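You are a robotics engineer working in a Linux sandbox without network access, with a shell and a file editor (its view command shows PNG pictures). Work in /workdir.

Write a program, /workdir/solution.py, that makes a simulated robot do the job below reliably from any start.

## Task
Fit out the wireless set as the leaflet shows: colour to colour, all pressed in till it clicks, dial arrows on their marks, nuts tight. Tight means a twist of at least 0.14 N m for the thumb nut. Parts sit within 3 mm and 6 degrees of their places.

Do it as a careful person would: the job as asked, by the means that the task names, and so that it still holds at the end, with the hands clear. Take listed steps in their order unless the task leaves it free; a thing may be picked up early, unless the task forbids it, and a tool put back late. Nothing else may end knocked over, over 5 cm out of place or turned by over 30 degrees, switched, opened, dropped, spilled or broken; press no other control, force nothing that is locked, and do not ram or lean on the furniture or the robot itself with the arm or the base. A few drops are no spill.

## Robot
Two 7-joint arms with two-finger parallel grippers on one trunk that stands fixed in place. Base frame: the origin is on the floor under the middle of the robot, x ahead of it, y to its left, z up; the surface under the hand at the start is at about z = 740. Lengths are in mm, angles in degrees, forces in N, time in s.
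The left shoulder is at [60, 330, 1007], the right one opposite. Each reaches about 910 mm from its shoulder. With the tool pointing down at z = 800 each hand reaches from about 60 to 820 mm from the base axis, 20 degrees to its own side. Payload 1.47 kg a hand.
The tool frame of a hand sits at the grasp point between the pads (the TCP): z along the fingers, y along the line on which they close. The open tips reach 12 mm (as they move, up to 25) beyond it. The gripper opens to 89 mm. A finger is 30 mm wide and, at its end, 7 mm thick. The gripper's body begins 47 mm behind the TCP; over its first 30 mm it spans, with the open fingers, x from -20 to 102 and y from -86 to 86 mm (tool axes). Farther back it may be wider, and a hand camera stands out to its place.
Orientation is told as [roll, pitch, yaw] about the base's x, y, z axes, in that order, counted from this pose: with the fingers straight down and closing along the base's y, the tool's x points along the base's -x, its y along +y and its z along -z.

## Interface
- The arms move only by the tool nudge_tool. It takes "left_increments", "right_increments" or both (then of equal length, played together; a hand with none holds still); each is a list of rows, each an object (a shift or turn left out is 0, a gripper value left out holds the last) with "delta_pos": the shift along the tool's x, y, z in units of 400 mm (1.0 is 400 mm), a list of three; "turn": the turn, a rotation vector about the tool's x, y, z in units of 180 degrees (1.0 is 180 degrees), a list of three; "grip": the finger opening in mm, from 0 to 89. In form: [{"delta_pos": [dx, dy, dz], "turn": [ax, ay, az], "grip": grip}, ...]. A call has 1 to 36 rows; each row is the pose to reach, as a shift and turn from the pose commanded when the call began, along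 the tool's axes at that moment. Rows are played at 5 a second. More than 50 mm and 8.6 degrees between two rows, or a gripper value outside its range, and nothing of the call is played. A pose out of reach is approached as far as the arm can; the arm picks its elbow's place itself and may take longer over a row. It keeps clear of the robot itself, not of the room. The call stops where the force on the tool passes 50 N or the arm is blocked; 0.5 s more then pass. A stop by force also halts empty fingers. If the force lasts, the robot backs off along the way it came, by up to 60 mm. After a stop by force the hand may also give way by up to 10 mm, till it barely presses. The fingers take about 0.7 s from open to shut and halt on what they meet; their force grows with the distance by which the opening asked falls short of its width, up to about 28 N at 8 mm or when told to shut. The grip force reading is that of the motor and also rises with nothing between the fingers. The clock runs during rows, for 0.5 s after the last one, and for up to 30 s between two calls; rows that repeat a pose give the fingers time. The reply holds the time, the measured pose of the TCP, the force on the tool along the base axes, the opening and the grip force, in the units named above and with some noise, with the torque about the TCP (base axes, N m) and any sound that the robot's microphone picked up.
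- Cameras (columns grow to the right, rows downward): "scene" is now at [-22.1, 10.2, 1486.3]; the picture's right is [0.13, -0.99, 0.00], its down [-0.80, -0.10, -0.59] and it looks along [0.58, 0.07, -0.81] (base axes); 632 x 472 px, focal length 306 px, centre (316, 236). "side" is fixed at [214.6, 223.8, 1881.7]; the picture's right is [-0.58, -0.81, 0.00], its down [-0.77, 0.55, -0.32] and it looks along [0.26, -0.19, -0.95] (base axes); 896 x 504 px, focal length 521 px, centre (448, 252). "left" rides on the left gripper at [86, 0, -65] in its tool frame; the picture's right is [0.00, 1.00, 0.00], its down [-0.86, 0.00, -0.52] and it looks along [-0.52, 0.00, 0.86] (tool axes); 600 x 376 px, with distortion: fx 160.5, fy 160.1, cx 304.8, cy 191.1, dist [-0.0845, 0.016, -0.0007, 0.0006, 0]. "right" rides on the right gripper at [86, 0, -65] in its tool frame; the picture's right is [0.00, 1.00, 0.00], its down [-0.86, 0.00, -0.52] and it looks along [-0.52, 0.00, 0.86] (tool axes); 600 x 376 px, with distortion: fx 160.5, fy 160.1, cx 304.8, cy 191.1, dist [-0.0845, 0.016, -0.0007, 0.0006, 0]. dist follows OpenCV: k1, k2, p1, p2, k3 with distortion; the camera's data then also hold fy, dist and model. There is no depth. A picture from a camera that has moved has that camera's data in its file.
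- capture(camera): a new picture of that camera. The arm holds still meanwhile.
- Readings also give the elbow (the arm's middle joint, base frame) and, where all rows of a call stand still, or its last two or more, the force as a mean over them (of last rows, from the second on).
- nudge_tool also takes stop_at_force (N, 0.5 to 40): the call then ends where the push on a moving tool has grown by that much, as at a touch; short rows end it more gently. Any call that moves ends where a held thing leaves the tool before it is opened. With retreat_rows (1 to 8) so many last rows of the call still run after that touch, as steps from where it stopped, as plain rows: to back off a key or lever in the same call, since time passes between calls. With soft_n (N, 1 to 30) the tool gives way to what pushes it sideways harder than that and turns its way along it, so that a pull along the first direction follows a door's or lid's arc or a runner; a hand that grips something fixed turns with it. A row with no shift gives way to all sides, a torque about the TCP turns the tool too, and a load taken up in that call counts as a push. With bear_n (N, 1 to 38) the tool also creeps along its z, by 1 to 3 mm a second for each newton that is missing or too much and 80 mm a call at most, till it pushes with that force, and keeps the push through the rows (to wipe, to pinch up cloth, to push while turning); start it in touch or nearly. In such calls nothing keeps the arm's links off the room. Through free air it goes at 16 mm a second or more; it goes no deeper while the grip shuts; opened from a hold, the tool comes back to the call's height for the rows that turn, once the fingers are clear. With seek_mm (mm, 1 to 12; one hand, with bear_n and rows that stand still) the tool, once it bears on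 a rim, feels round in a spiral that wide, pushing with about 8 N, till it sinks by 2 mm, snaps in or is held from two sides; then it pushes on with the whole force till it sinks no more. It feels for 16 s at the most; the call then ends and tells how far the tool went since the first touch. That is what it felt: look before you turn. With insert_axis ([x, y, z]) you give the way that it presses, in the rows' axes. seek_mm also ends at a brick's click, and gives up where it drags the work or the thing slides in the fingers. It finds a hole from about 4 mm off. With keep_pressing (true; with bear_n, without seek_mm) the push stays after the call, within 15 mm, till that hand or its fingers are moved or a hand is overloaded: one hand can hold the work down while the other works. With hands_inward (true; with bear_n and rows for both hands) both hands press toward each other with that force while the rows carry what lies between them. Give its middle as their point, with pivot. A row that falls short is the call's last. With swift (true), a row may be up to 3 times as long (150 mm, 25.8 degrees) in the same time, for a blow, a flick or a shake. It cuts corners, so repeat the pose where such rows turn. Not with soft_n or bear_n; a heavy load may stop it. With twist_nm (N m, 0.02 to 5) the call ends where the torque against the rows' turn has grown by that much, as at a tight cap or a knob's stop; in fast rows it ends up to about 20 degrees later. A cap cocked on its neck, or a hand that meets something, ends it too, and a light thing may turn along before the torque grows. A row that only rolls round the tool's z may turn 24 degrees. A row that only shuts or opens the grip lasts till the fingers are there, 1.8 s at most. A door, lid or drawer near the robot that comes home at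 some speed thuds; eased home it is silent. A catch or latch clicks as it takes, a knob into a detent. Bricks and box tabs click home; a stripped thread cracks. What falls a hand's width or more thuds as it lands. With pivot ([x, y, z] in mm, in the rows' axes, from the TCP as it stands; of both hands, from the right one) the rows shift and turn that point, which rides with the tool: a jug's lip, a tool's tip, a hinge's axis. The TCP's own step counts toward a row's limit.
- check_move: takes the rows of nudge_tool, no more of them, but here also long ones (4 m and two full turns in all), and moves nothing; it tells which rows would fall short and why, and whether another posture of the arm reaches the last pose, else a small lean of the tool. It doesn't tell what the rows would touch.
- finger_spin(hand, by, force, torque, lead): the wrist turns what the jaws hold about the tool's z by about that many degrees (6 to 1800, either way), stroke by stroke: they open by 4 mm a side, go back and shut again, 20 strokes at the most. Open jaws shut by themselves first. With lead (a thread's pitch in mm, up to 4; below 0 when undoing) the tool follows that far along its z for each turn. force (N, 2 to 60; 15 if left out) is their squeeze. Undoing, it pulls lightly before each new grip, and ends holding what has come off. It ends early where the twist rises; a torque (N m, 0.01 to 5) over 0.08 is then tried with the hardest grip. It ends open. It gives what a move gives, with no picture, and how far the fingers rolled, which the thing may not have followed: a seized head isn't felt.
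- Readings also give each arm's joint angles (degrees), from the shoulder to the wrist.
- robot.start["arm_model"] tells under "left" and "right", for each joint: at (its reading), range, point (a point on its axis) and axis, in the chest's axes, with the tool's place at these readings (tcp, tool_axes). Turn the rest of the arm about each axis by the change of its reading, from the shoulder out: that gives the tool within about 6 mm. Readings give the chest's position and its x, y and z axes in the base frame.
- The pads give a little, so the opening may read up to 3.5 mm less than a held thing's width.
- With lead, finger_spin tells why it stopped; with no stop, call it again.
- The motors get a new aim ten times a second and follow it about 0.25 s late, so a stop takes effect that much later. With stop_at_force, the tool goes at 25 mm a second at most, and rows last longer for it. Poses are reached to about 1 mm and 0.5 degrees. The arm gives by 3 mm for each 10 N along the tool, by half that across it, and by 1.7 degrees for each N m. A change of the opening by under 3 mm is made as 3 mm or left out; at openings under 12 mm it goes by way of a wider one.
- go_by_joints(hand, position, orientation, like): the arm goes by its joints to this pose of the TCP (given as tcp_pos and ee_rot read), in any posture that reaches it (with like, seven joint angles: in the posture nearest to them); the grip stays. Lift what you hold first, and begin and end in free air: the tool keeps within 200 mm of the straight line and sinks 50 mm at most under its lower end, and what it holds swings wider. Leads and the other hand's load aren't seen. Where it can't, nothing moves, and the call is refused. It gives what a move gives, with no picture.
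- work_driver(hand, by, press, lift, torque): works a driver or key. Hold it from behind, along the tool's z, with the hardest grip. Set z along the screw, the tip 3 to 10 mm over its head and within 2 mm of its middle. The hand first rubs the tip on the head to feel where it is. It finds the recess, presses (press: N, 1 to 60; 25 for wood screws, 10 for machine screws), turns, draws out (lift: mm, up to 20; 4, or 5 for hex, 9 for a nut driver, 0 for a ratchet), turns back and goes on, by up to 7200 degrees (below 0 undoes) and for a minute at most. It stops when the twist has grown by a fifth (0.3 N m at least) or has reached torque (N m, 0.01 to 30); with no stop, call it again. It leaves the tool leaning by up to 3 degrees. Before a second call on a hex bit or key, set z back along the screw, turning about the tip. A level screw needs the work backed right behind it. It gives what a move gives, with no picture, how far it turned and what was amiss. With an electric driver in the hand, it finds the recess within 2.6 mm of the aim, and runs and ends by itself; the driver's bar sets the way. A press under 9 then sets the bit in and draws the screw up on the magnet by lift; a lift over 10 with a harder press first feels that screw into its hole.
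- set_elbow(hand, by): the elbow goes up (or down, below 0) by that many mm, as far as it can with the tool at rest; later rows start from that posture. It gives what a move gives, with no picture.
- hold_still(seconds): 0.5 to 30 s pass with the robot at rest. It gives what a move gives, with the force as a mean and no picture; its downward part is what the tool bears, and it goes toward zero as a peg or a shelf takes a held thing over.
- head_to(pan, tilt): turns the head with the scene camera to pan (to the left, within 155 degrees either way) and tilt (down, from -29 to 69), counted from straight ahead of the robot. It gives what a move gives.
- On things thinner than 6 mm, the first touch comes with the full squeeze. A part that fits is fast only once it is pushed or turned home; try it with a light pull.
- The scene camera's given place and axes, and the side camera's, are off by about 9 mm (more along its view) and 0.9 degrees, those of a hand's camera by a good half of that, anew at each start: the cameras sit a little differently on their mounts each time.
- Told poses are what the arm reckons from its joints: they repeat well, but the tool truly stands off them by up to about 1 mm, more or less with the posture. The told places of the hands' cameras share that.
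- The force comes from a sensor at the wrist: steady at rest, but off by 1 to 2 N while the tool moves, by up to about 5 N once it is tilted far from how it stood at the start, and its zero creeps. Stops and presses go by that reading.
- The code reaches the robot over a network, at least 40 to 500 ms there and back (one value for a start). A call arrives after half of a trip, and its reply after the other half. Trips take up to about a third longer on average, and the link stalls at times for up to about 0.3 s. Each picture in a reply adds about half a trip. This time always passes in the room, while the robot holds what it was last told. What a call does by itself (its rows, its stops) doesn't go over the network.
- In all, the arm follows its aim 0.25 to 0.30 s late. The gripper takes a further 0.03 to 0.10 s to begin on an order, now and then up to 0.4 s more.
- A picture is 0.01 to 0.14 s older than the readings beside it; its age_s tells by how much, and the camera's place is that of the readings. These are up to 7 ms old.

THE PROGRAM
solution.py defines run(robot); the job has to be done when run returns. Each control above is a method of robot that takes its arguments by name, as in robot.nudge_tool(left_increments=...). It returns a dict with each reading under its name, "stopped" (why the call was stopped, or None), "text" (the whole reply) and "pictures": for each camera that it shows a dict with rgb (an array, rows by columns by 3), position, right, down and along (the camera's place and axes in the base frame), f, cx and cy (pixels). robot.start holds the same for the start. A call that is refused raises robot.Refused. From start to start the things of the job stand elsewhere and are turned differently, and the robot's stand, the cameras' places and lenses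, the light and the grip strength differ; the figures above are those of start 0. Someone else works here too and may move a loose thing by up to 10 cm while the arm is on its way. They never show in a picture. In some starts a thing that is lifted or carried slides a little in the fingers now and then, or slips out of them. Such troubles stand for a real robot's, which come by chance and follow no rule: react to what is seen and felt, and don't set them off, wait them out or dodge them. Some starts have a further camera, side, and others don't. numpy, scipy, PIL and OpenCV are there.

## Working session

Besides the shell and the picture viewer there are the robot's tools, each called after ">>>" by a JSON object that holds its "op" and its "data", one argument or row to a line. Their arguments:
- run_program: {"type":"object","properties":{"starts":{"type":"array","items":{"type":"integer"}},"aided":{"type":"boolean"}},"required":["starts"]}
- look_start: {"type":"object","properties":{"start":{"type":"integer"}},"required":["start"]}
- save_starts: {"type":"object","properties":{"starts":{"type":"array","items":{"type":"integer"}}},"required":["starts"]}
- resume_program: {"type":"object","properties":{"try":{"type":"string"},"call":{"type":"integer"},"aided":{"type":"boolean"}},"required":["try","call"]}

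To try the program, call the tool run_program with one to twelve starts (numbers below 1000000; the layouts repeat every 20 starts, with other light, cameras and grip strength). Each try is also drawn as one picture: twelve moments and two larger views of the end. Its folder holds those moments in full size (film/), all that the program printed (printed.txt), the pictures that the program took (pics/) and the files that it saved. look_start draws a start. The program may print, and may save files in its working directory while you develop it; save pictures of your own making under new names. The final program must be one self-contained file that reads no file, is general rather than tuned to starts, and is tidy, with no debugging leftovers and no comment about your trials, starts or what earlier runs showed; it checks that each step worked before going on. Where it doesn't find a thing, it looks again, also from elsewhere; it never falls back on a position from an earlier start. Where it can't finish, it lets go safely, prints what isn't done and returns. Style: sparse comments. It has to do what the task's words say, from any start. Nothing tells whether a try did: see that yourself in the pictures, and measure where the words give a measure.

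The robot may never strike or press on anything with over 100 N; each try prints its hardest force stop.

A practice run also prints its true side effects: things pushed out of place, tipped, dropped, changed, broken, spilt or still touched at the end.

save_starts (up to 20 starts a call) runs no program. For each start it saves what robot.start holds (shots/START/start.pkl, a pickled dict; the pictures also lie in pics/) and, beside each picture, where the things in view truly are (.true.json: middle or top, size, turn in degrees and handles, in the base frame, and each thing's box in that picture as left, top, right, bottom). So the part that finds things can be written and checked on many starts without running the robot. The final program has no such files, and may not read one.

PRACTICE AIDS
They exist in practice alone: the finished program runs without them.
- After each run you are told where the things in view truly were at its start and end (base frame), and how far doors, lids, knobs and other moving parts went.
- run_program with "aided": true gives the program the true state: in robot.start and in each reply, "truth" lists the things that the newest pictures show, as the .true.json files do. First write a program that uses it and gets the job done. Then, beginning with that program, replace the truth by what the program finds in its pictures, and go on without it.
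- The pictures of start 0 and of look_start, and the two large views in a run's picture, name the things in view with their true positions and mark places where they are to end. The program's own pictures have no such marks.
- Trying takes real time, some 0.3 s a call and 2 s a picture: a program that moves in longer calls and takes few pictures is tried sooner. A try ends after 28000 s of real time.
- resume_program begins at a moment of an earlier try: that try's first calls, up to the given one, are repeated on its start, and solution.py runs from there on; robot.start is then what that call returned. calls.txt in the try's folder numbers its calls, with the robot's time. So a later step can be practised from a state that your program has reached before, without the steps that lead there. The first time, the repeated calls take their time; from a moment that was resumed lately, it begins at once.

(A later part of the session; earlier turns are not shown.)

```bash
cd /workdir && cat src/i_find.py src/j_arm.py
```

```text
# ---------------------------------------------------------------- finding the parts

@dataclass(eq=False)
class Patch:
    """How a part shows from above: a spot or ring of one paint, its heights, its places on the part, and the part's likely turns."""
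    paint: str
    radius: float
    heights: tuple
    anchors: list
    turns: np.ndarray
    hole: float = 0.0


@dataclass(eq=False)
class Kind:
    """A kind of part: its patches, the tilts at which it rests, a match that leaves no doubt, and how high a holder may carry it."""
    name: str
    patches: list
    rests: tuple
    sure: float
    raised: float = 0.0
    round: bool = True

    @property
    def shape(self):
        return SHAPES[self.name]

    @property
    def sort(self):
        return self.name.split()[-1]

    @cached_property
    def grasps(self):
        return Grasps(self)


def spun(turns, step):
    return (turns[:, None] @ spin(Z, np.arange(0, 360, step))).reshape(-1, 3, 3)


def coil_patches(paint, radius):
    return [Patch(paint, radius, (16, 32), [0 * Z], spun(resting_turns((0, 25, 55), 24), 30) @ spin(Y, 90), 14),
            Patch(paint, 15, (56,), [(radius - 8) * Z], spin(Z, np.arange(0, 180, 12)))]


REVERSE = pose(spin(Y, 180))
ANY_TURN = resting_turns((0, 22, 45, 68, 90, 112, 135, 158, 180), 22)
DIAL_TURNS = np.r_[spun(resting_turns((0, 22), 25), 24), resting_turns((70, 130, 180), 30)]
KINDS = {kind.name: kind for kind in [
    *[Kind(f"{paint} coil", coil_patches(paint, radius), (90, -90, 0), 0.45, round=False) for paint, radius in COIL_RADII.items()],
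    *[Kind(f"{paint} valve", [Patch(paint, 19, (32, 56), np.outer((4, 18), Z), ANY_TURN)], (0, 82.5), 0.42) for paint in ("blue", "orange", "silver")],
    Kind("link", [Patch("copper", 8, (8,), np.outer((-32, -16, 0, 16, 32), X), spin(Z, np.arange(0, 180, 10)))], (0,), 0.55, 8, False),
    Kind("dial", [Patch("silver", 31, (8, 16), [-4 * Z], DIAL_TURNS)], (0, 180), 0.45),
    *[Kind(f"{paint} plug", [Patch(paint, 8, (8,), np.outer((0, 5, 10), Z), ANY_TURN)], (89, 180), 0.55) for paint, _, _ in PLUG_SOCKETS],
    Kind("nut", [Patch("brass", 10, (8,), [3 * Z], resting_turns((0, 45, 90, 135, 180), 45))], (0, 46, 90, 180), 0.55),
    Kind("knob", [Patch("cream", 12, (16,), [0 * Z], resting_turns((0, 45, 90, 135, 180), 30))], (0, 90, 180), 0.58),
    Kind("cartridge", [Patch("cream", 7, (8,), np.outer((-14, -7, 0, 7, 14), Z), resting_turns((90,), 12))], (90,), 0.5, 4)]}


@dataclass(eq=False)
class Part:
    kind: Kind
    frame: np.ndarray = None
    score: float = 0.0
    seat: "Seat" = None
    troubles: int = 0
    fell_at: np.ndarray = None

    @property
    def solids(self):
        return Solids() if self.frame is None else self.kind.shape.solids.moved(self.frame)


def levelled(kind, frames):
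    """Round parts spun about their axis till their y lies level."""
    return frames @ pose(spin(Z, np.degrees(np.arctan2(-frames[..., 2, 1], -frames[..., 2, 0])) * kind.round))


def gaps(kind, frames, ground):
    return ground.distance(carry(frames, kind.shape.hull)).min(axis=-1)


def settled(kind, frames, ground):
    """The nearest poses in which the part rests squarely."""
    ups = spin(Y, np.array(kind.rests))[:, 2] @ levelled(kind, frames)[:, :3, :3].swapaxes(1, 2)
    frames = pose(align(ups[np.arange(len(ups)), ups[..., 2].argmax(axis=1)], Z) @ frames[:, :3, :3], frames[:, :3, 3])
    gap = gaps(kind, frames, ground)
    return shifted(frames, np.outer(np.where(np.abs(gap - kind.raised) < np.abs(gap), kind.raised, 0) - gap, Z))


def match(kind, frames, views, cover, ground=None):
    """How well the views bear out each pose; less for one that floats above the ground or cuts into it."""
    score = np.sqrt(edge_score(kind.shape, frames, views, cover) * skin_score(kind.shape, frames, views, cover))
    if ground is None:
        return score
    gap = gaps(kind, frames, ground)
    return score / np.sqrt(1 + (np.minimum(gap + 0.7, 0) / 4) ** 2 + (np.maximum(gap - kind.raised - 1, 0) / 12) ** 2)


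def best_views(views, place, cover, count):
    seeing = [view for view in views if view.shows(place[None] + 6 * Z, cover)[0]]
    return sorted(seeing, key=lambda view: np.linalg.norm(view.eye - place))[:count]


def hole_depth(frame, views, cover):
    """Above zero if the middle of a knob's underside looks darker than the ring about it, below zero if it looks plain."""
    middles, ring = carry(frame, np.r_[circle(6) * 1.2, [0 * Z]] - 11.3 * Z), carry(frame, circle(12) * 6.5 - 11.3 * Z)
    total = 0.0
    for view in views:
        facing = dot(unit(middles[-1] - view.eye), frame[:3, 2])
        if facing > 0.4 and view.shows(middles - frame[:3, 2], cover).all():
            dark = np.percentile(view.tones(view.project(ring))[0], 30) - view.tones(view.project(middles))[0].min()
            total += np.clip(dark - 0.2, -0.2, 0.4) * (facing * 150 / np.linalg.norm(middles[-1] - view.eye)) ** 2
    return total


def polish(kind, frames, views, cover, ground):
    """The best pose near these or their reverses, free or resting squarely, and its match."""
    free = refine(kind.shape, np.r_[frames, frames @ REVERSE], views, (4, 3, 2, 1.5), cover)
    square = refine(kind.shape, settled(kind, free, ground), views, (3, 2, 1.5), cover, LEVEL)
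    frames = np.r_[free, square]
    scores = match(kind, frames, views, cover, ground) * np.repeat([1, 1.04], len(free))
    best = frames[scores.argmax()]
    if kind.name == "knob" and hole_depth(best @ REVERSE, views, cover) > hole_depth(best, views, cover):
        best = best @ REVERSE
    return best, scores.max()


def fit_at(kind, patch, place, views, cover, ground):
    """The best pose of a kind of part whose patch is near this place, and its match."""
    cover, ground = cover.near(place, 130), ground.near(place, 80)
    views = best_views(views, place, cover, 6)
    if len(views) < 2:
        return pose(pos=place), 0.0
    frames = np.concatenate([pose(patch.turns, place - patch.turns @ anchor) for anchor in patch.anchors])
    frames = shifted(frames, np.outer(np.clip(-gaps(kind, frames, ground), -10, 10), Z))
    rough = skin_score(kind.shape, frames, views[:3], cover) + edge_score(kind.shape, frames, views[:3], cover, slack=2.5)
    rough /= 1 + (np.minimum(gaps(kind, frames, ground), 0) / 12) ** 2
    frames = refine(kind.shape, frames[np.argsort(-rough)[:12]], views, (patch.radius / 4 + 4, 5, 4), cover)
    return polish(kind, frames[np.argsort(-match(kind, frames, views, cover, ground))[:3]], views, cover, ground)


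def stands_out(layer, patch, step):
    """How much more of the paint lies within the patch's outline than about it and in its hole."""
    size = round(1.5 * patch.radius / step) + 1
    radii = np.hypot(*np.mgrid[-size:size + 1, -size:size + 1]) * step
    inner = ramp(patch.radius - radii, step) * ramp(radii - patch.hole, step) if patch.hole else ramp(patch.radius - radii, step)
    outer = ramp(radii - patch.radius - step, step) * (radii <= size * step) + 4 * (radii < patch.hole - step)
    return cv2.filter2D(layer, -1, inner / inner.sum() - outer / outer.sum())


def leads(kinds, views, room, low, high, step=4):
    """For each kind, the patches that stand out between the bounds, with their places, best first."""
    def on_wood(eye, points):
        behind = eye + (points - eye) * ((eye[2] - TABLE) / (eye[2] - points[:, 2:]))
        return (room.inside(behind) & (CASE.moved(room.case).distance(behind + 20 * Z) > 0)) | (points[:, 2] > PANEL)

    grid = level_grid(pose(pos=[*(low + high)[:2] / 2, 0]), *(high - low)[:2] / 2, 0, step)
    grid[..., 2] = room.level(grid)
    likely = (grid[..., 2] <= high[2]) * np.where(room.back.distance(grid + Z) > 0, 1, 0.3)
    wanted, layers = {(height, patch.paint) for kind in kinds for patch in kind.patches for height in patch.heights}, {}
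    for height, group in itertools.groupby(sorted(wanted), key=lambda item: item[0]):
        paints = [paint for _, paint in group]
        volume, weight = blend(views, grid + height * Z, painted(*paints), room.blocks().grown(-1), 340, on_wood)
        layers.update({(paint, height): volume[..., k] * (weight > 0.3) for k, paint in enumerate(paints)})
    found = {kind: [] for kind in kinds}
    for kind in kinds:
        for patch in kind.patches:
            score = np.array([stands_out(layers[patch.paint, height], patch, step) * likely for height in patch.heights])
            span = round(2 * patch.radius / step) + 1
            peaks = (score == ndimage.maximum_filter(score, (3, span, span))) & (score > 0.1)
            places = (grid + np.array(patch.heights)[:, None, None, None] * Z)[peaks]
            found[kind] += [(value, patch, place) for value, place in zip(score[peaks], places)]
    return {kind: [item[1:] for item in sorted(items, key=lambda item: -item[0])] for kind, items in found.items()}


def find_parts(parts, others, views, room, low, high):
    """Give each of the parts the pose between the bounds that matches best: the sure ones first, then the doubtful."""
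    kinds, missing = [kind for kind in KINDS.values() if any(part.kind is kind for part in parts)], list(parts)
    waiting, fits = leads(kinds, views, room, low, high), []
    taken, ground = union(part.solids for part in others), room.ground()

    def accept(kind, frame, score):
        nonlocal taken
        part = next((part for part in missing if part.kind is kind), None)
        if part and gaps(kind, frame, taken) > -4 and taken.distance(frame[:3, 3]) > 0:
            part.frame, part.score = frame, score
            taken += part.solids
            missing.remove(part)

    for tries in (2, 3, 5):
        for kind in kinds:
            for _ in range(tries):
                waiting[kind] = [(patch, place) for patch, place in waiting[kind] if taken.distance(place) > 2]
                if waiting[kind] and any(part.kind is kind for part in missing):
                    frame, score = fit_at(kind, *waiting[kind].pop(0), views, ground.grown(-1) + taken, ground + taken)
                    fits.append((kind, frame, score * (1 if room.back.distance(frame[:3, 3]) > 0 else 0.8)))
                    if fits[-1][2] > kind.sure:
                        accept(*fits.pop())
    for kind, frame, score in sorted(fits, key=lambda fit: -fit[2] / fit[0].sure):
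        if score > 0.65 * kind.sure:
            accept(kind, frame, score)


# ---------------------------------------------------------------- the arms

class Trouble(Exception):
    """A step did not work out."""


CAMERA = pose(np.array([[0, 1, 0], [-0.8551, 0, -0.5184], [-0.5184, 0, 0.8551]]).T, [86, 0, -65])
BODY = np.array([(x, y, -63, 17) for x in (-6, 6) for y in (-33, 0, 33)]
                + [(0, -20, -105, 33), (0, 20, -105, 33), (0, 0, -145, 46), (0, 0, -200, 47), (0, 0, -255, 50), (92, 0, -74, 19), (62, 0, -105, 18)], float)
LIMB = np.array([np.eye(7)[a] * (1 - share) + np.eye(7)[b] * share
                 for a, b, share in ((4, 3, 0), (4, 3, 0.25), (4, 3, 0.5), (4, 3, 0.75), (4, 3, 1), (2, 0, 0.1), (2, 0, 0.5))])
LIMB_RADII = np.array([70, 62, 62, 62, 68, 62, 62.0])
TRUNK = post(75, 700, 1070, 60, 330) + post(75, 700, 1070, 60, -330) + post(60, 700, 1560, -30, 0) + box((-300, 160), (-700, 700), (0, 745))


def finger_spheres(width):
    """Centres and radii of spheres that fill both fingers; the first eight are the tips' corners."""
    finger = [(x, y, 0, 0) for x in (-15, 15) for y in (0, 7)] + [(x, 3.5, 3.5, 3.5) for x in (-11.5, -4, 4, 11.5)]
    finger += [(x, 4.5, back, 4.5) for x in (-10.5, 0, 10.5) for back in (12, 22, 33)]
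    finger += [(x, 8.5, back, 8.5) for x in (-5, 5) for back in (48, 61)] + [(0, 19, 62, 10), (0, 31, 72, 11)]
    return np.array([(x, side * (width / 2 + y), tip_reach(width) - back, r) for x, y, back, r in finger for side in (-1, 1)])


def clearance(frames, spheres, world):
    return np.min(world.distance(carry(frames, spheres[..., :3])) - spheres[..., 3], axis=-1)


def balls(centres, radii):
    return Solids(pose(pos=centres), np.outer(radii, (0.95, 0.95, 0.9)), np.ones(len(radii)))


class Arm:
    def __init__(self, robot, hand, state):
        self.robot, self.hand, self.state, self.camera = robot, hand, state, Camera()
        self.kin = Kinematics(robot.start["arm_model"][hand], pose(np.array(state["chest axes"]).T, state["chest position"]))
        self.side = np.sign(self.kin.shoulder[1])
        self.aim, self.load, self.hold, self.grasp, self.clicks = self.tool, None, None, None, 0

    @property
    def tool(self):
        return pose(from_angles(self.state[f"{self.hand}_ee_rot"]), self.state[f"{self.hand}_tcp_pos"])

    @property
    def q(self):
        return np.array(self.state[f"{self.hand}_joint angles"], float)

    @property
    def width(self):
        return self.state[f"{self.hand}_grip_width"]

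    def call(self, control, **arguments):
        try:
            reply = getattr(self.robot, control)(**arguments)
        except self.robot.Refused as refusal:
            raise Trouble(f"{control} was refused: {refusal}") from None
        self.state.update({key: value for key, value in reply.items() if key.startswith(HANDS)})
        self.clicks += any(line.startswith("heard") and ("snap" in line or "click" in line) for line in reply["text"].splitlines())
        if self.load:
            self.load.frame = self.tool @ self.hold
        return reply

    def capture(self):
        return View(self.camera, self.robot.capture(camera=self.hand)["pictures"][self.hand], self.tool, self.width)

    def rows(self, targets, grip=None, step=30.0, least=1):
        """Rows that lead from the commanded pose through the targets."""
        frames = [self.aim]
        for target in targets:
            start, way = frames[-1], untwist(inverse(frames[-1]) @ target)
            count = int(max(least, np.ceil(np.linalg.norm(way[:3]) / step), np.ceil(np.linalg.norm(way[3:]) / min(8, step))))
            frames += [between(start, target, (k + 1) / count) for k in range(count)]
        ways = [untwist(inverse(self.aim) @ frame) for frame in frames[1:]]
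        extra = {} if grip is None else {"grip": float(np.clip(grip, 0, 89))}
        return [{"delta_pos": (way[:3] / 400).tolist(), "turn": (way[3:] / 180).tolist(), **extra} for way in ways]

    def arrive(self, target, reply):
        miss = untwist(inverse(target) @ self.tool)
        there = not reply["stopped"] and np.linalg.norm(miss[:3]) < 3 and np.linalg.norm(miss[3:]) < 2
        self.aim = target if there else self.tool
        return there

    def nudge(self, *targets, grip=None, step=30.0, **options):
        """Move in straight lines; gives whether the tool got there, and the reply."""
        reply = self.call("nudge_tool", **{f"{self.hand}_increments": self.rows(targets, grip, step)}, **options)
        return self.arrive(targets[-1], reply), reply

    def bear(self, force, seek):
        """Feel downward for a hole and push into it."""
        down = (-self.aim[2, :3]).tolist()
        reply = self.call("nudge_tool", **{f"{self.hand}_increments": self.rows([self.aim], least=3)}, bear_n=force, seek_mm=seek, insert_axis=down)
        self.aim = self.tool
        return reply

    def grip(self, width):
        self.call("nudge_tool", **{f"{self.hand}_increments": [{"grip": float(np.clip(width, 0, 89))}]})

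    def spheres(self):
        load = [] if self.load is None else [np.pad(carry(self.hold, self.load.kind.shape.skin[::5, :3]), ((0, 0), (0, 1)), constant_values=3)]
        return np.concatenate([finger_spheres(self.width)[np.r_[0:8, 34:46]], BODY] + load)

    def solids(self):
        limb = balls(LIMB @ self.kin.forward(self.q)[1], LIMB_RADII)
        hand = (gripper_solids(self.width) + balls(BODY[6:, :3], BODY[6:, 3])).moved(self.tool)
        return limb + hand + (self.load.solids if self.load else Solids())

    def limb_clearance(self, places, world):
        return np.min((world + TRUNK).distance(LIMB[:5] @ places) - LIMB_RADII[:5], axis=-1)

    def reach(self, tools, world, near=None, step=10.0, cling=1.0):
        """For each tool pose the cost of its best posture (infinite without one), and that posture."""
        costs, best = np.full(len(tools), np.inf), np.zeros((len(tools), 7))
        index, q, slack = self.kin.postures(tools, step) if len(tools) else ([], None, None)
        if not len(index):
            return costs, best
        places, room = self.kin.forward(q)[1], np.minimum(q - self.kin.low, self.kin.high - q)
        cost = (np.sum((np.maximum(25 - room, 0) / 12) ** 2, axis=1) + (np.maximum(30 - slack, 0) / 16) ** 2
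                + (np.maximum(20 - np.abs(q[:, 5]), 0) / 12) ** 2 + (np.maximum(1300 - places[:, 3, 2], 0) / 170) ** 2 + np.abs(q[:, 4]) / 200)
        if near is not None:
            cost += cling * (np.max(np.abs(q - near), axis=1) / 100 + np.sum(np.abs(q - near)[:, :6], axis=1) / 300)
        order = np.lexsort((cost, index))
        order = order[(np.arange(len(order)) - np.searchsorted(index[order], index[order]) < 6) & (slack[order] > 4) & (room[order].min(axis=1) > 6)]
        order = order[self.limb_clearance(places[order], world) > 8][::-1]
        costs[index[order]], best[index[order]] = cost[order], q[order]
        return costs, best

    def clear_way(self, a, b, world, bounds):
        """Whether the joints can turn evenly from a to b without the arm coming nearer to things than it must."""
        tools, places = self.kin.forward(np.linspace(a, b, int(np.max(np.abs(b - a)) / 4) + 3))
        gap = np.minimum(clearance(tools, self.spheres(), world + TRUNK), self.limb_clearance(places, world))
        gone = np.linspace(0, 1, len(gap)) * (np.linalg.norm(tools[-1, :3, 3] - tools[0, :3, 3]) + np.max(np.abs(b - a)))
        need = np.minimum(25, np.minimum(gap[0] - 3 + 0.15 * gone, gap[-1] - 3 + 0.15 * gone[::-1]))
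        return np.all(gap >= need) and (bounds is None or np.all(bounds(tools[:, :3, 3]) | (np.minimum(gone, gone[::-1]) < 70)))

    def find_way(self, goal, world, bounds):
        """Postures by which to pass to the goal, if need be high above the work."""
        start = self.q
        if self.clear_way(start, goal, world, bounds):
            return [goal]
        lifts = []
        for q, tool in zip((start, goal), self.kin.forward([start, goal])[0]):
            inward = unit((np.array([480, self.side * 100, 0]) - tool[:3, 3]) * (1, 1, 0))
            tools = shifted(tool, np.array([(up * Z + aside * inward) for up in (50, 110, 190, 280) for aside in (0, 60, 140)]))
            cost, found = self.reach(tools, world, q, 4.0)
            good = np.isfinite(cost) & (clearance(tools, self.spheres(), world + TRUNK) > 15)
            lifts.append([q] + [via for via in found[good] if self.clear_way(q, via, world, None)])
        tools = pose(spin(Z, np.arange(0, 360, 45))[:, None] @ TOOL_DOWN, [(430, self.side * y, 1080) for y in (0, 180, 360)]).reshape(-1, 4, 4)
        cost, found = self.reach(tools, world, (start + goal) / 2)
        ways = [[a, b] for a in lifts[0] for b in lifts[1]]
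        ways += [[a, via, b] for a in lifts[0][::3] for b in lifts[1][::3] for via in found[np.isfinite(cost)]]

        def length(way):
            turns = np.max(np.abs(np.diff([start, *way, goal], axis=0)), axis=1)
            return turns.sum() + 40 * np.sum(turns > 0)

        ways.sort(key=length)
        for limits in (bounds, None):
            for way in ways[:300]:
                if all(self.clear_way(a, b, world, limits) for a, b in zip(way, way[1:])):
                    return [q for q in way if q is not start and q is not goal] + [goal]
        raise Trouble("no clear way")

    def swing(self, q, tool):
        """Go by the joints, in stages short enough to keep near straight lines."""
        path = self.kin.forward(np.linspace(self.q, q, 11))[0]
        points = path[:, :3, 3]
        bulge = np.linalg.norm(points - np.linspace(points[0], points[-1], 11), axis=1).max()
        if bulge > 140 or points[:, 2].min() < points[[0, -1], 2].min() - 30:
            self.swing((self.q + q) / 2, path[5])
            return self.swing(q, tool)
        reply = self.call("go_by_joints", hand=self.hand, position=tool[:3, 3].tolist(), orientation=to_angles(tool[:3, :3]), like=q.tolist())
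        if not self.arrive(tool, reply) and (reply["stopped"] or np.linalg.norm(self.tool[:3, 3] - tool[:3, 3]) > 8):
            raise Trouble("the arm did not get there")

    def travel(self, q, tool, world, bounds=None):
        for via in self.find_way(q, world, bounds)[:-1]:
            self.swing(via, self.kin.forward(via)[0])
        self.swing(q, tool)
```

```bash
cd /workdir && cat src/k_grasp.py; cat mk.sh lg.sh dev/wrap.py dev/trace.py dev/base.py dev/ed.py
```

```text
# ---------------------------------------------------------------- grasps

def stretch_of(low, high):
    """Contact points along a part's axis, and the length that each stands for."""
    count = max(3, round((high - low) / 2))
    return np.outer(low + (np.arange(count) + 0.5) / count * (high - low), Z), (high - low) / count


def annulus(inner, outer, step):
    points = level_grid(pose(), outer, outer, 0, step).reshape(-1, 3)
    radii = np.linalg.norm(points, axis=1)
    return points[(radii >= inner) & (radii <= outer)][:, (0, 2, 1)], step ** 2 / 8


def grips_of(name):
    """Where the pads can take a part: the turn that brings y onto the closing line, the width, the contact, and a cost."""
    across, endwise, sideways = np.eye(3), spin(X, 90), spin(Z, 90)
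    if name == "link":
        return [(across, 16, (np.array([(x, 0, z) for x in range(-44, 45, 4) for z in (-1.5, 0, 1.5)]), 1.6), 0)]
    if name.endswith("coil"):
        radius, (line, length) = COIL_RADII[name.split()[0]], stretch_of(-9, 9)
        return [(sideways, 19, annulus(15, radius - 1, 4), 0), (across, 2 * radius, (line[:, ::-1], length), 0.8)]
    if name.endswith("valve"):
        widest = 25.7 if name.startswith("orange") else 18
        return [(across, 43.5, (stretch_of(widest - 5, widest + 5)[0], 2.8), 0)]
    if name.endswith("plug"):
        return [(across, 14, stretch_of(-7, 17), 0), (endwise, 37.7, annulus(0, 3, 1.5), 2)]
    return {"nut": [(across, 21.7, stretch_of(-3.3, 7.5), 0), (across, 14, stretch_of(-7.5, -3.3), 0), (endwise, 15, annulus(2.5, 7, 2), 1)],
            "cartridge": [(across, 12.2, stretch_of(-27, 27), 0)],
            "knob": [(across, 24, stretch_of(-11.3, 10.6), 0), (endwise, 22.8, annulus(3, 11, 3), 1)],
            "dial": [(across, 34.4, stretch_of(-7, 10.3), 0), (across, 61.6, (stretch_of(-11.3, -9.8)[0], 1.5), 2)]}[name]


class Grasps:
    """The tool poses in which a kind of part can be held, in the part's frame; each stands for all its copies about z."""
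    GAP = 3.0

    def __init__(self, kind):
        self.copies = pose(spin(Z, np.arange(0, 360, 15 if kind.round else 180)))
        grips, rows = grips_of(kind.name), []
        for way, ((turn, width, (points, length), extra), lean) in enumerate(itertools.product(grips, range(0, 360, 15))):
            rot, fingers, found = spin(Y, lean) @ TOOL_DOWN, finger_spheres(width), []
            across, deep = points @ rot[:, 0], points @ rot[:, 2]
            middle = points.mean(axis=0) * (width != 37.7) @ rot[:, 0]
            for aside, depth in itertools.product(np.arange(-40, 41, 4), (2.5, 3.5, 5, 7, 9, 12, 16, 21, 28)):
                u, d = across - middle - aside, deep.min() + depth - deep
                contact = np.clip(np.minimum(15 - np.abs(u), np.minimum(d, 37 - d)), 0, 5) / 5 * length
                if contact.sum() > 0.9:
                    origin = rot @ (middle + aside, 0, deep.min() + depth - tip_reach(width))
                    centre = turn @ (contact @ points) / contact.sum()
                    cost = extra + 1.5 * np.log(max(1, 14 / contact.sum())) + abs(contact @ u) / contact.sum() / 20 + np.linalg.norm(centre) / 50
                    found.append((cost + abs(depth - 16) / 100, pose(turn @ rot, turn @ origin), width, way, centre))
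            gaps_left = clearance(np.array([row[1] for row in found]), np.r_[fingers, BODY[:6]], kind.shape.solids) if found else []
            found = sorted((row for row, gap in zip(found, gaps_left) if gap > -0.7), key=lambda row: row[0])
            rows += found[:3] + found[3::1 + len(found) // 28]
        self.cost, self.frames, self.width, self.way, self.centre = (np.array(column) for column in zip(*rows))
        self.fingers = np.array([np.r_[finger_spheres(width)[:8], finger_spheres(width + 2 * self.GAP)] for width in self.width])
        self.leaders = np.unique(self.way, return_index=True)[1]
        self.way = np.searchsorted(self.way[self.leaders], self.way)

    def frame(self, index):
        copy, k = np.divmod(index, len(self.frames))
        return self.copies[copy] @ self.frames[k]

    def judge(self, frame, world, arms, steepest=95.0, ease=60.0):
        """The cost of each grasp [arm, copy, grasp] with the part at this frame, tilts costing more the less the ease."""
        tools = (frame @ self.copies)[:, None] @ self.frames[self.leaders]
        tilt, place = angle_between(tools[..., :3, 2], -Z), frame[:3, 3]
        world, ways = world.near(place, 700), np.full((len(arms),) + tilt.shape, np.inf)
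        wide, close = (world + TRUNK).near(place, 330), world.near(place, 135)
        large = world[world.halves.max(axis=1) > 50]
        free = tilt <= steepest
        free[free] = clearance(tools[free], BODY, wide) > -15
        for k, arm in enumerate(arms):
            ways[k][free] = arm.reach(shifted(tools[free], 40 * Z), large)[0] + (tilt[free] / ease) ** 2
        cost = ways[:, :, self.way] + self.cost
        copy, k = np.nonzero(np.isfinite(cost).any(axis=0))
        tools = (frame @ self.copies)[copy] @ self.frames[k]
        tops = close.frames[:, 2, 3] + close.halves[:, 2]
        flat = (np.abs(close.frames[:, 2, 2]) > 0.999) & (close.halves[:, 0] > 50) & (tops < place[2])
        low = clearance(tools, self.fingers[k, :16], close[flat])
        copy, k, tools, low = (column[low > 0.7] for column in (copy, k, tools, low))
        near = np.minimum(clearance(tools, self.fingers[k], close[~flat]), 4 + clearance(tools, self.fingers[k], close[flat]))
        body = clearance(tools, BODY, wide)
        risk = np.full(cost.shape[1:], np.inf)
        risk[copy, k] = np.where((near > 0.7) & (body > 3), np.maximum(2 - low, 0) / 2 + (np.maximum(5 - near, 0) / 3) ** 2 + (np.maximum(15 - body, 0) / 10) ** 2, np.inf)
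        return cost + risk

    def apart(self, first, second):
        """How far two grippers keep from each other when they hold the part by these grasps."""
        relative = inverse(self.frame(first)) @ self.frame(second)
        first, second = np.broadcast_arrays(first % len(self.frames), second % len(self.frames))
        gap = np.full(len(relative), -1.0)
        for width in np.unique(self.width[first]):
            pick = (self.width[first] == width) & (relative[:, 2, 2] < 0.3)
            hand = gripper_solids(width) + gripper_solids(width + 10)[1:] + balls(BODY[6:, :3], BODY[6:, 3])
            gap[pick] = clearance(relative[pick], self.fingers[second[pick], :24], hand[:9])
            pick &= gap > 1.5
            gap[pick] = np.minimum(clearance(relative[pick], self.fingers[second[pick]], hand), clearance(relative[pick], BODY, hand) / 3)
        return gap

    def hand_over(self, taking, giving, dice):
        """The cheapest pair of grasps, out of these two tables of costs, in which two hands can hold the part at once."""
        options = []
        for table in (taking, giving):
            ranks = (table + dice.uniform(0, 0.3, table.shape)).argsort(axis=0).argsort(axis=0)
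            options.append(np.flatnonzero(np.isfinite(table) & (ranks < 4)))
        if not (len(options[0]) and len(options[1])):
            return np.inf, None, None
        first, second = (dice.choice(option, 6000) for option in options)
        for sweep in range(5):
            gap = self.apart(first, second)
            cost = np.where(gap > 1.8, taking.flat[first] + giving.flat[second] + (np.maximum(6 - gap, 0) / 3) ** 2, np.inf)
            best = cost.min(), first[cost.argmin()], second[cost.argmin()]
            if np.isinf(best[0]):
                break
            first, second = np.broadcast_arrays(*((options[0], best[2]) if sweep % 2 else (best[1], options[1])))
        return best


# mk.sh [SUBSETS expr | clean]
cd /workdir; rm -f /tmp/claim_*
cat src/*.py > solution.py
if [ "$1" != clean ]; then (cat dev/trace.py; echo "SUBSETS = ${1:-None}"; cat dev/wrap.py) >> solution.py; fi
python -c "import ast;ast.parse(open('solution.py').read())"; wc -l solution.py
# lg.sh RUN [from to] [m] : decisions only (with m: moves too)
f=$(ls -d /workdir/runs/*$1 | tail -1)/log.txt
c() { sed -E "s/stopped in row [0-9]+ \((left|right) hand\): //; s/it sank and bears again, or is held from two sides; the com/SANK/; s/the (left|right) tool went since the first touch://; s/\[ +/[/g; s/([0-9.]) +/\1 /g; s/stop_at_force/saf/; s/'//g; s/ cpu [0-9.]+//"; }
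if [ "$4" = m ]; then grep -v "camera moved" $f | grep -n "" | sed -n "${2},${3}p" | c | cut -c1-${W:-230}; else grep -v "camera moved" $f | grep -n "" | grep -vE "^[0-9]+: *#[0-9]+ (go_by|nudge).*[0-9}]   +[0-9]+s$" | grep -vE "> (size_up|follow_case|best_spin|let_go|study_hold|route|find|sweep|close_on|insert|sits|press_home|recover|survey)|< (let_go|advance|sweep|inspect|recover|survey|find)" | awk -F: -v a=${2:-1} -v b=${3:-99999} '$1>=a && $1<=b' | c | cut -c1-${W:-230}; fi


# ================================================================ DEV WRAPPER
import os, pickle, time, traceback, functools, copy
np.set_printoptions(precision=1, suppress=True, linewidth=200)
LOG = open('log.txt', 'w'); EVENTS = []; DEPTH = [0]; STATE = {'n': 0, 't': 0, 'truth': [], 'job': None}
def log(*a): print(' ' * DEPTH[0] + ' '.join(map(str, a)), file=LOG, flush=True)
def claim(n=40):
    for k in range(n):
        try: os.close(os.open(f'/tmp/claim_{k}', os.O_CREAT | os.O_EXCL)); return k
        except FileExistsError: pass
    return 0
class Proxy:
    def __init__(s, r): s.r = r; s.start = r.start; s.Refused = r.Refused
    def __getattr__(s, name):
        def f(**kw):
            t = time.time(); STATE['n'] += 1
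            try: r = getattr(s.r, name)(**kw)
            except s.r.Refused as e:
                log('REFUSED', name, e); raise
            if r.get('truth'): STATE['truth'] = r['truth']
            if name == 'capture': return r
            STATE['t'] = r['time']
            h = kw.get('hand') or ('left' if 'left_increments' in kw else 'right')
            extra = [l[:110] for l in r['text'].split('\n') if l and not l.startswith(('left_', 'right_', 'time', 'chest', 'head pan', 'stopped', 'truth')) and 'joints allow' not in l]
            opts = {k: v for k, v in kw.items() if k in ('stop_at_force', 'bear_n', 'seek_mm', 'twist_nm', 'by')}
            log(f"#{STATE['n']} {name[:5]} {h[0]} t={r['time']:.0f}", np.array(r[h + '_tcp_pos']), np.round(r[h + '_ee_rot']), 'F', np.array(r[h + '_contact_force']), 'g', r[h + '_grip_width'],
                opts or '', (r['stopped'] or '').replace('stopped in row','row').replace('; the commanded pose is now the measured one','').replace(' hand)',')')[:70], extra or '', '%.0fs' % (time.time() - t))
            return r
        return f
def fr(f):
    if f is None: return 'None'
    return f"{f[:3, 3]} z{(f[:3, 2] * 100).round().astype(int)} x{np.degrees(np.arctan2(f[1, 0], f[0, 0])):.0f}"
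def truth_of(part):
    if part.frame is None: return ''
    c = [t for t in STATE['truth'] if 'centre' in t and part.kind.name in t['name']]
    if not c: return ''
    t = min(c, key=lambda t: np.linalg.norm(t['centre'] - part.frame[:3, 3]))
    return f"| T-off {np.array(t['centre']) - part.frame[:3, 3]} " + ' '.join(f'{k}={t[k]}' for k in t if k in ('turn', 'tilt', 'turn_deg', 'tilt_deg', 'yaw'))
def brief(x):
    if isinstance(x, Part): return f'<{x.kind.name} {fr(x.frame)} s={x.score:.2f} {truth_of(x)}>'
    if isinstance(x, Arm): return x.hand + (' ' + brief(x.load) if x.load else '')
    if isinstance(x, Seat): return f'seat {x.kind.name}'
    if isinstance(x, Grip): return f'grip {x.arm.hand} w{x.width:.0f} {fr(x.frame)}'
    if isinstance(x, Move): return f'move {x.cost:.1f} {[brief(g) for g in x.grips]} -> {fr(x.target)} {"SEAT" if x.seat else "REST"}'
    if isinstance(x, View): return f'v{x.n}'
    if isinstance(x, Kind): return x.name
    if isinstance(x, np.ndarray): return fr(x) if x.shape == (4, 4) else str(x) if x.size < 5 else f'arr{x.shape}'
    if isinstance(x, (list, tuple)): return '[' + ' '.join(map(brief, x[:5])) + ']'
    if isinstance(x, float): return f'{x:.2f}'
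    if isinstance(x, Solids): return ''
    return str(x)[:60]
def plain(x):
    if isinstance(x, Part): return ('part', x.kind.name, x.frame, x.score, x.seat is not None)
    if isinstance(x, Arm): return ('arm', x.hand, x.tool, x.width, x.hold, plain(x.load), x.q)
    if isinstance(x, View): return ('view', x.n)
    if isinstance(x, Seat): return ('seat', x.kind.name, x.frame)
    if isinstance(x, Kind): return ('kind', x.name)
    if isinstance(x, Grip): return ('grip', x.arm.hand, x.frame, x.width)
    if isinstance(x, Move): return ('move', x.cost, plain(x.grips), x.target, x.seat is not None)
    if isinstance(x, (list, tuple)): return [plain(y) for y in x]
    if isinstance(x, Solids): return None
    return x
def dump():
    j = STATE['job']
    if j and j.room:
        r = j.room; sol = lambda s: (s.frames, s.halves, s.rounded)
        pickle.dump(dict(events=EVENTS, views=VIEWS, cams={a.hand: (a.camera.mount, a.camera.steel) for a in j.arms},
                         room=dict(case=r.case, trays=r.trays, extras=sol(r.extras), back=sol(r.back), near=r.near, far=r.far, left=r.left, right=r.right),
                         start={k: v for k, v in j.arms[0].robot.start.items() if k != 'pictures'}), open('events.pkl', 'wb'))
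def traced(owner, name, after=True):
    f = getattr(owner, name) if owner else globals()[name]
    @functools.wraps(f)
    def g(*a, **k):
        args = a[1:] if owner else a
        if owner in (Fitter, Lookout): STATE['job'] = a[0]
        before = [brief(x) for x in args]; log('>', name, *before); DEPTH[0] += 1; c = time.process_time()
        ev = dict(name=name, n0=STATE['n'], args=plain(args), parts=plain(STATE['job'].parts) if STATE['job'] else None); EVENTS.append(ev)
        try:
            r = f(*a, **k)
        except Trouble as e:
            DEPTH[0] -= 1; log('!', name, 'TROUBLE', e); ev.update(n1=STATE['n'], trouble=str(e)); dump(); raise
        DEPTH[0] -= 1; ev.update(n1=STATE['n'], after=plain(args), result=plain(r), truth=STATE['truth'])
        if after: log('<', name, '' if r is None else brief(r), *[brief(x) for x, b in zip(args, before) if brief(x) != b], 'cpu %.1f' % (time.process_time() - c))
        if name in ('advance', 'survey'): dump()
        return r
    setattr(owner, name, g) if owner else globals().__setitem__(name, g)
VIEWS = {}
_capture = Arm.capture
def capture(self):
    v = _capture(self); v.n = STATE['n']; VIEWS[v.n] = (self.hand, v.tool, self.width)
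    off = np.linalg.norm(v.told[:3, 3] - (v.tool @ CAMERA)[:3, 3])
    return v
Arm.capture = capture
for _n in TRACE_LOOK.split(): traced(Lookout, _n)
for _n in TRACE_FIT.split(): traced(Fitter, _n)
for _n in ('route', 'put_aside', 'in_the_way'): traced(Planner, _n)
traced(None, 'best_spin')
_leaflet, _run = leaflet, run
def run(robot):
    k = claim(); log('BEGIN', k, time.strftime('%X'), os.getcwd())
    try:
        if SUBSETS:
            seats = leaflet(); seats = [seats[i] for i in SUBSETS[k % len(SUBSETS)]]
            Fitter(Proxy(robot)).fit_out(seats)
            print([(s.kind.name, s.done, s.fast) for s in seats])
        else: _run(Proxy(robot))
    except Exception:
        log(traceback.format_exc()); print(traceback.format_exc()[-500:])
    dump()
    import resource
    log('END', time.strftime('%X'), 'cpu %.0f' % time.process_time(), 'rss', resource.getrusage(resource.RUSAGE_SELF).ru_maxrss // 1024, 't', STATE['t'])


TRACE_LOOK = 'survey sweep find inspect size_up seek_near'
TRACE_FIT = 'advance close_on study_hold let_go hand_over lay_down follow_case insert press_home tighten sits recover'
import pickle,glob,time,sys,json,os
for _f in sorted(glob.glob('/workdir/src/*.py')):
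    exec(compile(open(_f).read(),_f,'exec'))
np.set_printoptions(precision=2,suppress=True,linewidth=170)
def new_mounts(): return {c:Camera() for c in ('left','right')}
def load(f,cams):
    p=pickle.load(open(f,'rb')); c=p['cam']; l=p['last']
    if c not in HANDS: return None
    v=View(cams[c],p,pose(from_angles(l[c+'_ee_rot']),l[c+'_tcp_pos']),l[c+'_grip_width']); v.file=f; v.raw=p; v.rgb=p['rgb']; v.hand=c; v.width=l[c+'_grip_width']
    return v
def ortho(v,F,x0,x1,y0,y1,z,s):
    xs,ys=np.meshgrid(np.arange(x0,x1,1/s),np.arange(y1,y0,-1/s))
    P=carry(F,np.stack([xs,ys,xs*0+z],-1).reshape(-1,3)).reshape(xs.shape+(3,))
    return v.sample(v.project(P))
def save(f,rgb): cv2.imwrite(f,np.clip(rgb,0,255).astype(np.uint8)[...,::-1])
def tile(ims,cols):
    H=max(i.shape[0] for i in ims); W=max(i.shape[1] for i in ims)
    ims=[cv2.copyMakeBorder(np.ascontiguousarray(i),0,H-i.shape[0],0,W-i.shape[1],cv2.BORDER_CONSTANT) for i in ims]
    while len(ims)%cols: ims.append(ims[0]*0)
    return np.vstack([np.hstack(ims[r:r+cols]) for r in range(0,len(ims),cols)])

def dataset(n,kinds=('low',)):
    M,F=pickle.load(open(f'/workdir/ds/cal{n}.pkl','rb'))
    V=[load(f,M) for f in sorted(glob.glob(f'/workdir/ds/{n}/shot_*.pkl')) if any(k in f for k in kinds)]
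    V=[v for v in V if v]
    T=pickle.load(open(f'/workdir/ds/truth{n}.pkl','rb'))
    return V,F,T

def draw(v,shape,frame,R=None,size=160,g=.7,label=''):
    c=frame[:3,3]; R=R or np.abs(shape.skin[:,:3]).max()*1.35+4; s=size/2/R
    d=unit(c-v.eye); r=unit(np.cross(d,Z)); u=np.cross(r,d)
    xs,ys=np.meshgrid((np.arange(size)-size/2)/s,(size/2-np.arange(size))/s)
    im=cv2.remap(v.rgb,v.project(c+xs[...,None]*r+ys[...,None]*u).astype(np.float32),None,cv2.INTER_CUBIC); im=(255*(im/255.)**g).astype(np.uint8)
    P=sightlines(shape,frame[None],v,Solids())[1]-v.eye; P=P/(P@d)[:,None]*np.linalg.norm(c-v.eye)
    for x,y in zip(P@r,P@u): cv2.circle(im,(int((size/2+x*s)*16),int((size/2-y*s)*16)),10,(0,255,0),-1,cv2.LINE_AA,4)
    if label: cv2.putText(im,label,(2,11),0,.38,(255,0,255),1)
    return im
def kind_of(name):
    for k in SHAPES:
        if k in name: return k
def nearest_views(V,c,cover,n=6):
    W=[v for v in V if v.shows(c[None]+8*Z,cover)[0]]
    return sorted(W,key=lambda v:np.linalg.norm(v.eye-c))[:n]

class Run:
    def __init__(s,name):
        s.dir=sorted(glob.glob(f'/workdir/runs/*{name}'))[-1]; d=s.d=pickle.load(open(s.dir+'/events.pkl','rb')); s.events=d['events']
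        s.cams={h:Camera(*d['cams'][h]) for h in HANDS}; r=d['room']; s.room=Room(r['case'],r['trays']); s.start=d['start']
        s.room.__dict__.update({k:(Solids(*v) if k in('extras','back') else v) for k,v in r.items()})
        s.ids=sorted(d['views']); s.files=sorted((f[:-4] for f in glob.glob(s.dir+'/pics/*.png') if '/000_' not in f),key=lambda f:int(f.split('/')[-1].split('_')[0]))
    def view(s,n):
        h,tool,w=s.d['views'][n]; f=s.files[s.ids.index(n)]; assert f.endswith(h); p=json.load(open(f+'.json')); p['rgb']=cv2.imread(f+'.png')[...,::-1].copy()
        v=View(s.cams[h],p,tool,w); v.n=n; v.rgb=v.image; v.hand=h; v.width=w; return v
    def views(s,a,b): return [s.view(n) for n in s.ids if a<n<=b]
    def named(s,name): return [e for e in s.events if e['name']==name]
    def parts(s,e): return [Part(KINDS[k],f,sc,True if st else None) for _,k,f,sc,st in e['parts']]
def sub(f,a,b):
    f='/workdir/'+(f if '/' in f else __import__('glob').glob(f'/workdir/src/{f}_*.py')[0][9:])
    s=open(f).read(); assert s.count(a)==1,(f,a,s.count(a)); open(f,'w').write(s.replace(a,b))
def cut(f,a,b,new):
    f='/workdir/'+(f if '/' in f else __import__('glob').glob(f'/workdir/src/{f}_*.py')[0][9:])
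    s=open(f).read(); assert s.count(a)==1,(f,a,s.count(a)); i=s.index(a); j=s.index(b,i+1) if b else len(s); open(f,'w').write(s[:i]+new+s[j:])
```

```bash
cd /workdir && ls runs/ | tr '\n' ' '; echo; W=210 bash lg.sh 204 | head -70
```

```text
002_start0 003_start0 004_start0 005_start0 005_start20 005_start40 006_start102 006_start114 007_start100 007_start101 007_start103 007_start104 007_start105 007_start106 007_start107 007_start108 007_start109 008_start110 008_start111 008_start112 008_start113 008_start115 008_start116 008_start117 008_start118 008_start119 009_start201 009_start203 009_start204 009_start205 009_start208 009_start209 009_start211 009_start215 009_start216 
1:BEGIN 4 11:33:09 /workdir/runs/009_start204
41:> advance seat silver valve
42: > inspect <silver valve [651.5 605.5 759.1] z[-98 -17 13] x-176 s=0.48 | T-off [4.5 0.5 -0.1] yaw=-95.0 tilt=83>
51:  < size_up True <silver valve [651.8 605.3 760.3] z[-98 -16 13] x-176 s=0.47 | T-off [4.2 0.7 -1.3] yaw=-95.0 tilt=83>
54: < route move 4.5 [grip left w44 [-8.2 -0.1 22.8] z[87 1 -50] x1] -> [607.1 670.8 788. ] z[0 0 100] x29 REST
61: < close_on  <silver valve [651.8 605.3 760.3] z[-98 -16 13] x-176 s=0.47 | T-off [4.2 0.7 -1.3] yaw=-96.0 tilt=83>
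64: > lay_down left <silver valve [652. 605.4 817.3] z[-98 -16 13] x-176 s=0.47 | T-off [4. 0.6 -1.3] yaw=-96.0 tilt=83> arr(24, 4, 4)
69:  < study_hold v93 left <silver valve [605.8 671.7 799.6] z[2 -2 100] x-31 s=0.47 | T-off [2.2 -1.7 -0.6] yaw=-5.0 tilt=0>
71:  #95 nudge l t=145 [601. 674.5 813.9] [-0. 61. 150.] F [0.7 -1.4 1.4] g 43.6 {saf: 3} the force on the tool changed by as much as was asked; the c  3s
76: < lay_down  left
78:> advance seat silver valve
79: > inspect <silver valve [607.1 670.8 788. ] z[0 0 100] x-31 s=0.47 | T-off [2.9 -2.8 -2. ] yaw=-5.0 tilt=0>
88:  < size_up True <silver valve [609.7 669.9 788. ] z[0 0 100] x-31 s=0.37 | T-off [0.3 -1.9 -2. ] yaw=-5.0 tilt=0>
90:  < best_spin [[609.7 669.9 788. ] z[0 0 100] x-92 0.47]
93: < route move 1.2 [grip left w44 [2.4 -1.7 29. ] z[-21 15 -97] x144] -> [672.5 266.1 867. ] z[0 0 100] x-180 SEAT
100: < close_on 
108:  < study_hold v119 left <silver valve [668.8 268.5 895.9] z[-1 0 100] x-180 s=0.37 | T-off [3.2 -1.5 -0.9] yaw=-93.0 tilt=0>
110:  < follow_case [594.9 130.7 0. ] z[0 0 100] x-90
112:  #121 nudge l t=192 [674.6 263.3 898.3] [-0. 15. 144.] F [-0.9 0.6 1.6] g 42.9 {bear_n: 30, seek_mm: 3} SANKm [ [0.3, -1.3, -7.9]] 12s
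113: < insert False left <silver valve [673.1 264.6 869. ] z[-1 0 100] x180 s=0.37 | T-off [1.9 -1.6 -1. ] yaw=-93.0 tilt=4>
124: < press_home False <silver valve [673.1 264.6 869. ] z[-1 0 100] x180 s=0.37 | T-off [0.9 -1.6 -0. ] yaw=-93.0 tilt=4>
131: < sits True <silver valve [672.4 266.1 868.8] z[-1 -1 100] x-180 s=0.36 | T-off [1.6 -3.1 0.2] yaw=-93.0 tilt=4>
133:> advance seat blue valve
134: > inspect <blue valve [376.2 148.9 759.1] z[16 98 13] x85 s=0.60 >
142:  < size_up True <blue valve [376.3 150. 759.1] z[15 98 13] x85 s=0.56 >
145: < route move 3.9 [grip left w44 [-10.1 0.1 28.1] z[71 -1 -71] x180] -> [427.1 670.8 788. ] z[0 0 100] x30 REST
153: < close_on 
156: > lay_down left <blue valve [375.7 150.8 815.4] z[16 98 13] x86 s=0.56 > arr(24, 4, 4)
158:  REFUSED go_by_joints it found no way there; nothing moved
159: ! lay_down TROUBLE go_by_joints was refused: it found no way there; nothing moved
160:! advance TROUBLE go_by_joints was refused: it found no way there; nothing moved
162: > lay_down left <blue valve [487.2 65.7 924.9] z[15 98 14] x86 s=0.56 > arr(240, 4, 4)
167:  < study_hold v159 left <blue valve [487.3 429.8 790.8] z[0 99 13] x89 s=0.56 >
169:  #161 nudge l t=260 [487.1 457.6 788.4] [-1. 38. 90.] F [1.1 0.2 0.7] g 42.9 {saf: 3} the force on the tool changed by as much as was asked; the c  4s
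174: < lay_down  left
176:> advance seat blue valve
177: > inspect <blue valve [487.1 430.8 775.1] z[0 99 13] x90 s=0.56 >
185:  < size_up True <blue valve [487.5 429.9 775.1] z[-1 99 13] x90 s=0.56 >
188: < route move 4.0 [grip left w44 [-10.1 -0. 28.1] z[71 0 -71] x-180] -> [427.1 670.8 788. ] z[0 0 100] x30 REST
195: < close_on 
198: > lay_down left <blue valve [487.4 429.9 831.3] z[-1 99 13] x91 s=0.56 > arr(24, 4, 4)
203:  < study_hold v184 left <blue valve [426.9 670.6 802.5] z[-2 1 100] x135 s=0.56 >
205:  #186 nudge l t=301 [434.7 663.1 818.6] [0. -46. 135.] F [0.8 0.7 0.7] g 42.9 {saf: 3} the force on the tool changed by as much as was asked; the c  2s
210: < lay_down  left
212:> advance seat blue valve
213: > inspect <blue valve [427.1 670.8 788. ] z[0 0 100] x135 s=0.56 >
222:  < size_up True <blue valve [426.7 671.9 788. ] z[0 0 100] x135 s=0.55 >
224:  < best_spin [[426.7 671.9 788. ] z[0 0 100] x-146 0.48]
227: < route move 1.0 [grip left w44 [0. 0. 29.5] z[0 0 -100] x-123] -> [672.9 176.1 867. ] z[0 0 100] x-180 SEAT
234: < close_on 
242:   REFUSED go_by_joints it found no way there; nothing moved
246:  < study_hold v210 left <blue valve [672.1 175.9 898.6] z[-2 -3 100] x-180 s=0.55 >
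248:  < follow_case [595.3 130.8 0. ] z[0 0 100] x-90
250:  #217 nudge l t=347 [675.8 178.9 897.3] [-0. -2. -122.] F [1.2 0.7 1.1] g 42.9 {bear_n: 30, seek_mm: 3} SANKm [ [0.8, -0.4, -5.8]] 6s
251: < insert False left <blue valve [674.6 177.4 870.4] z[0 0 100] x-180 s=0.55 >
262: < press_home False
268: < sits True <blue valve [673. 176.5 866. ] z[0 0 100] x-180 s=0.38 >
272:END 11:42:01 rss 563 t 372.5
```

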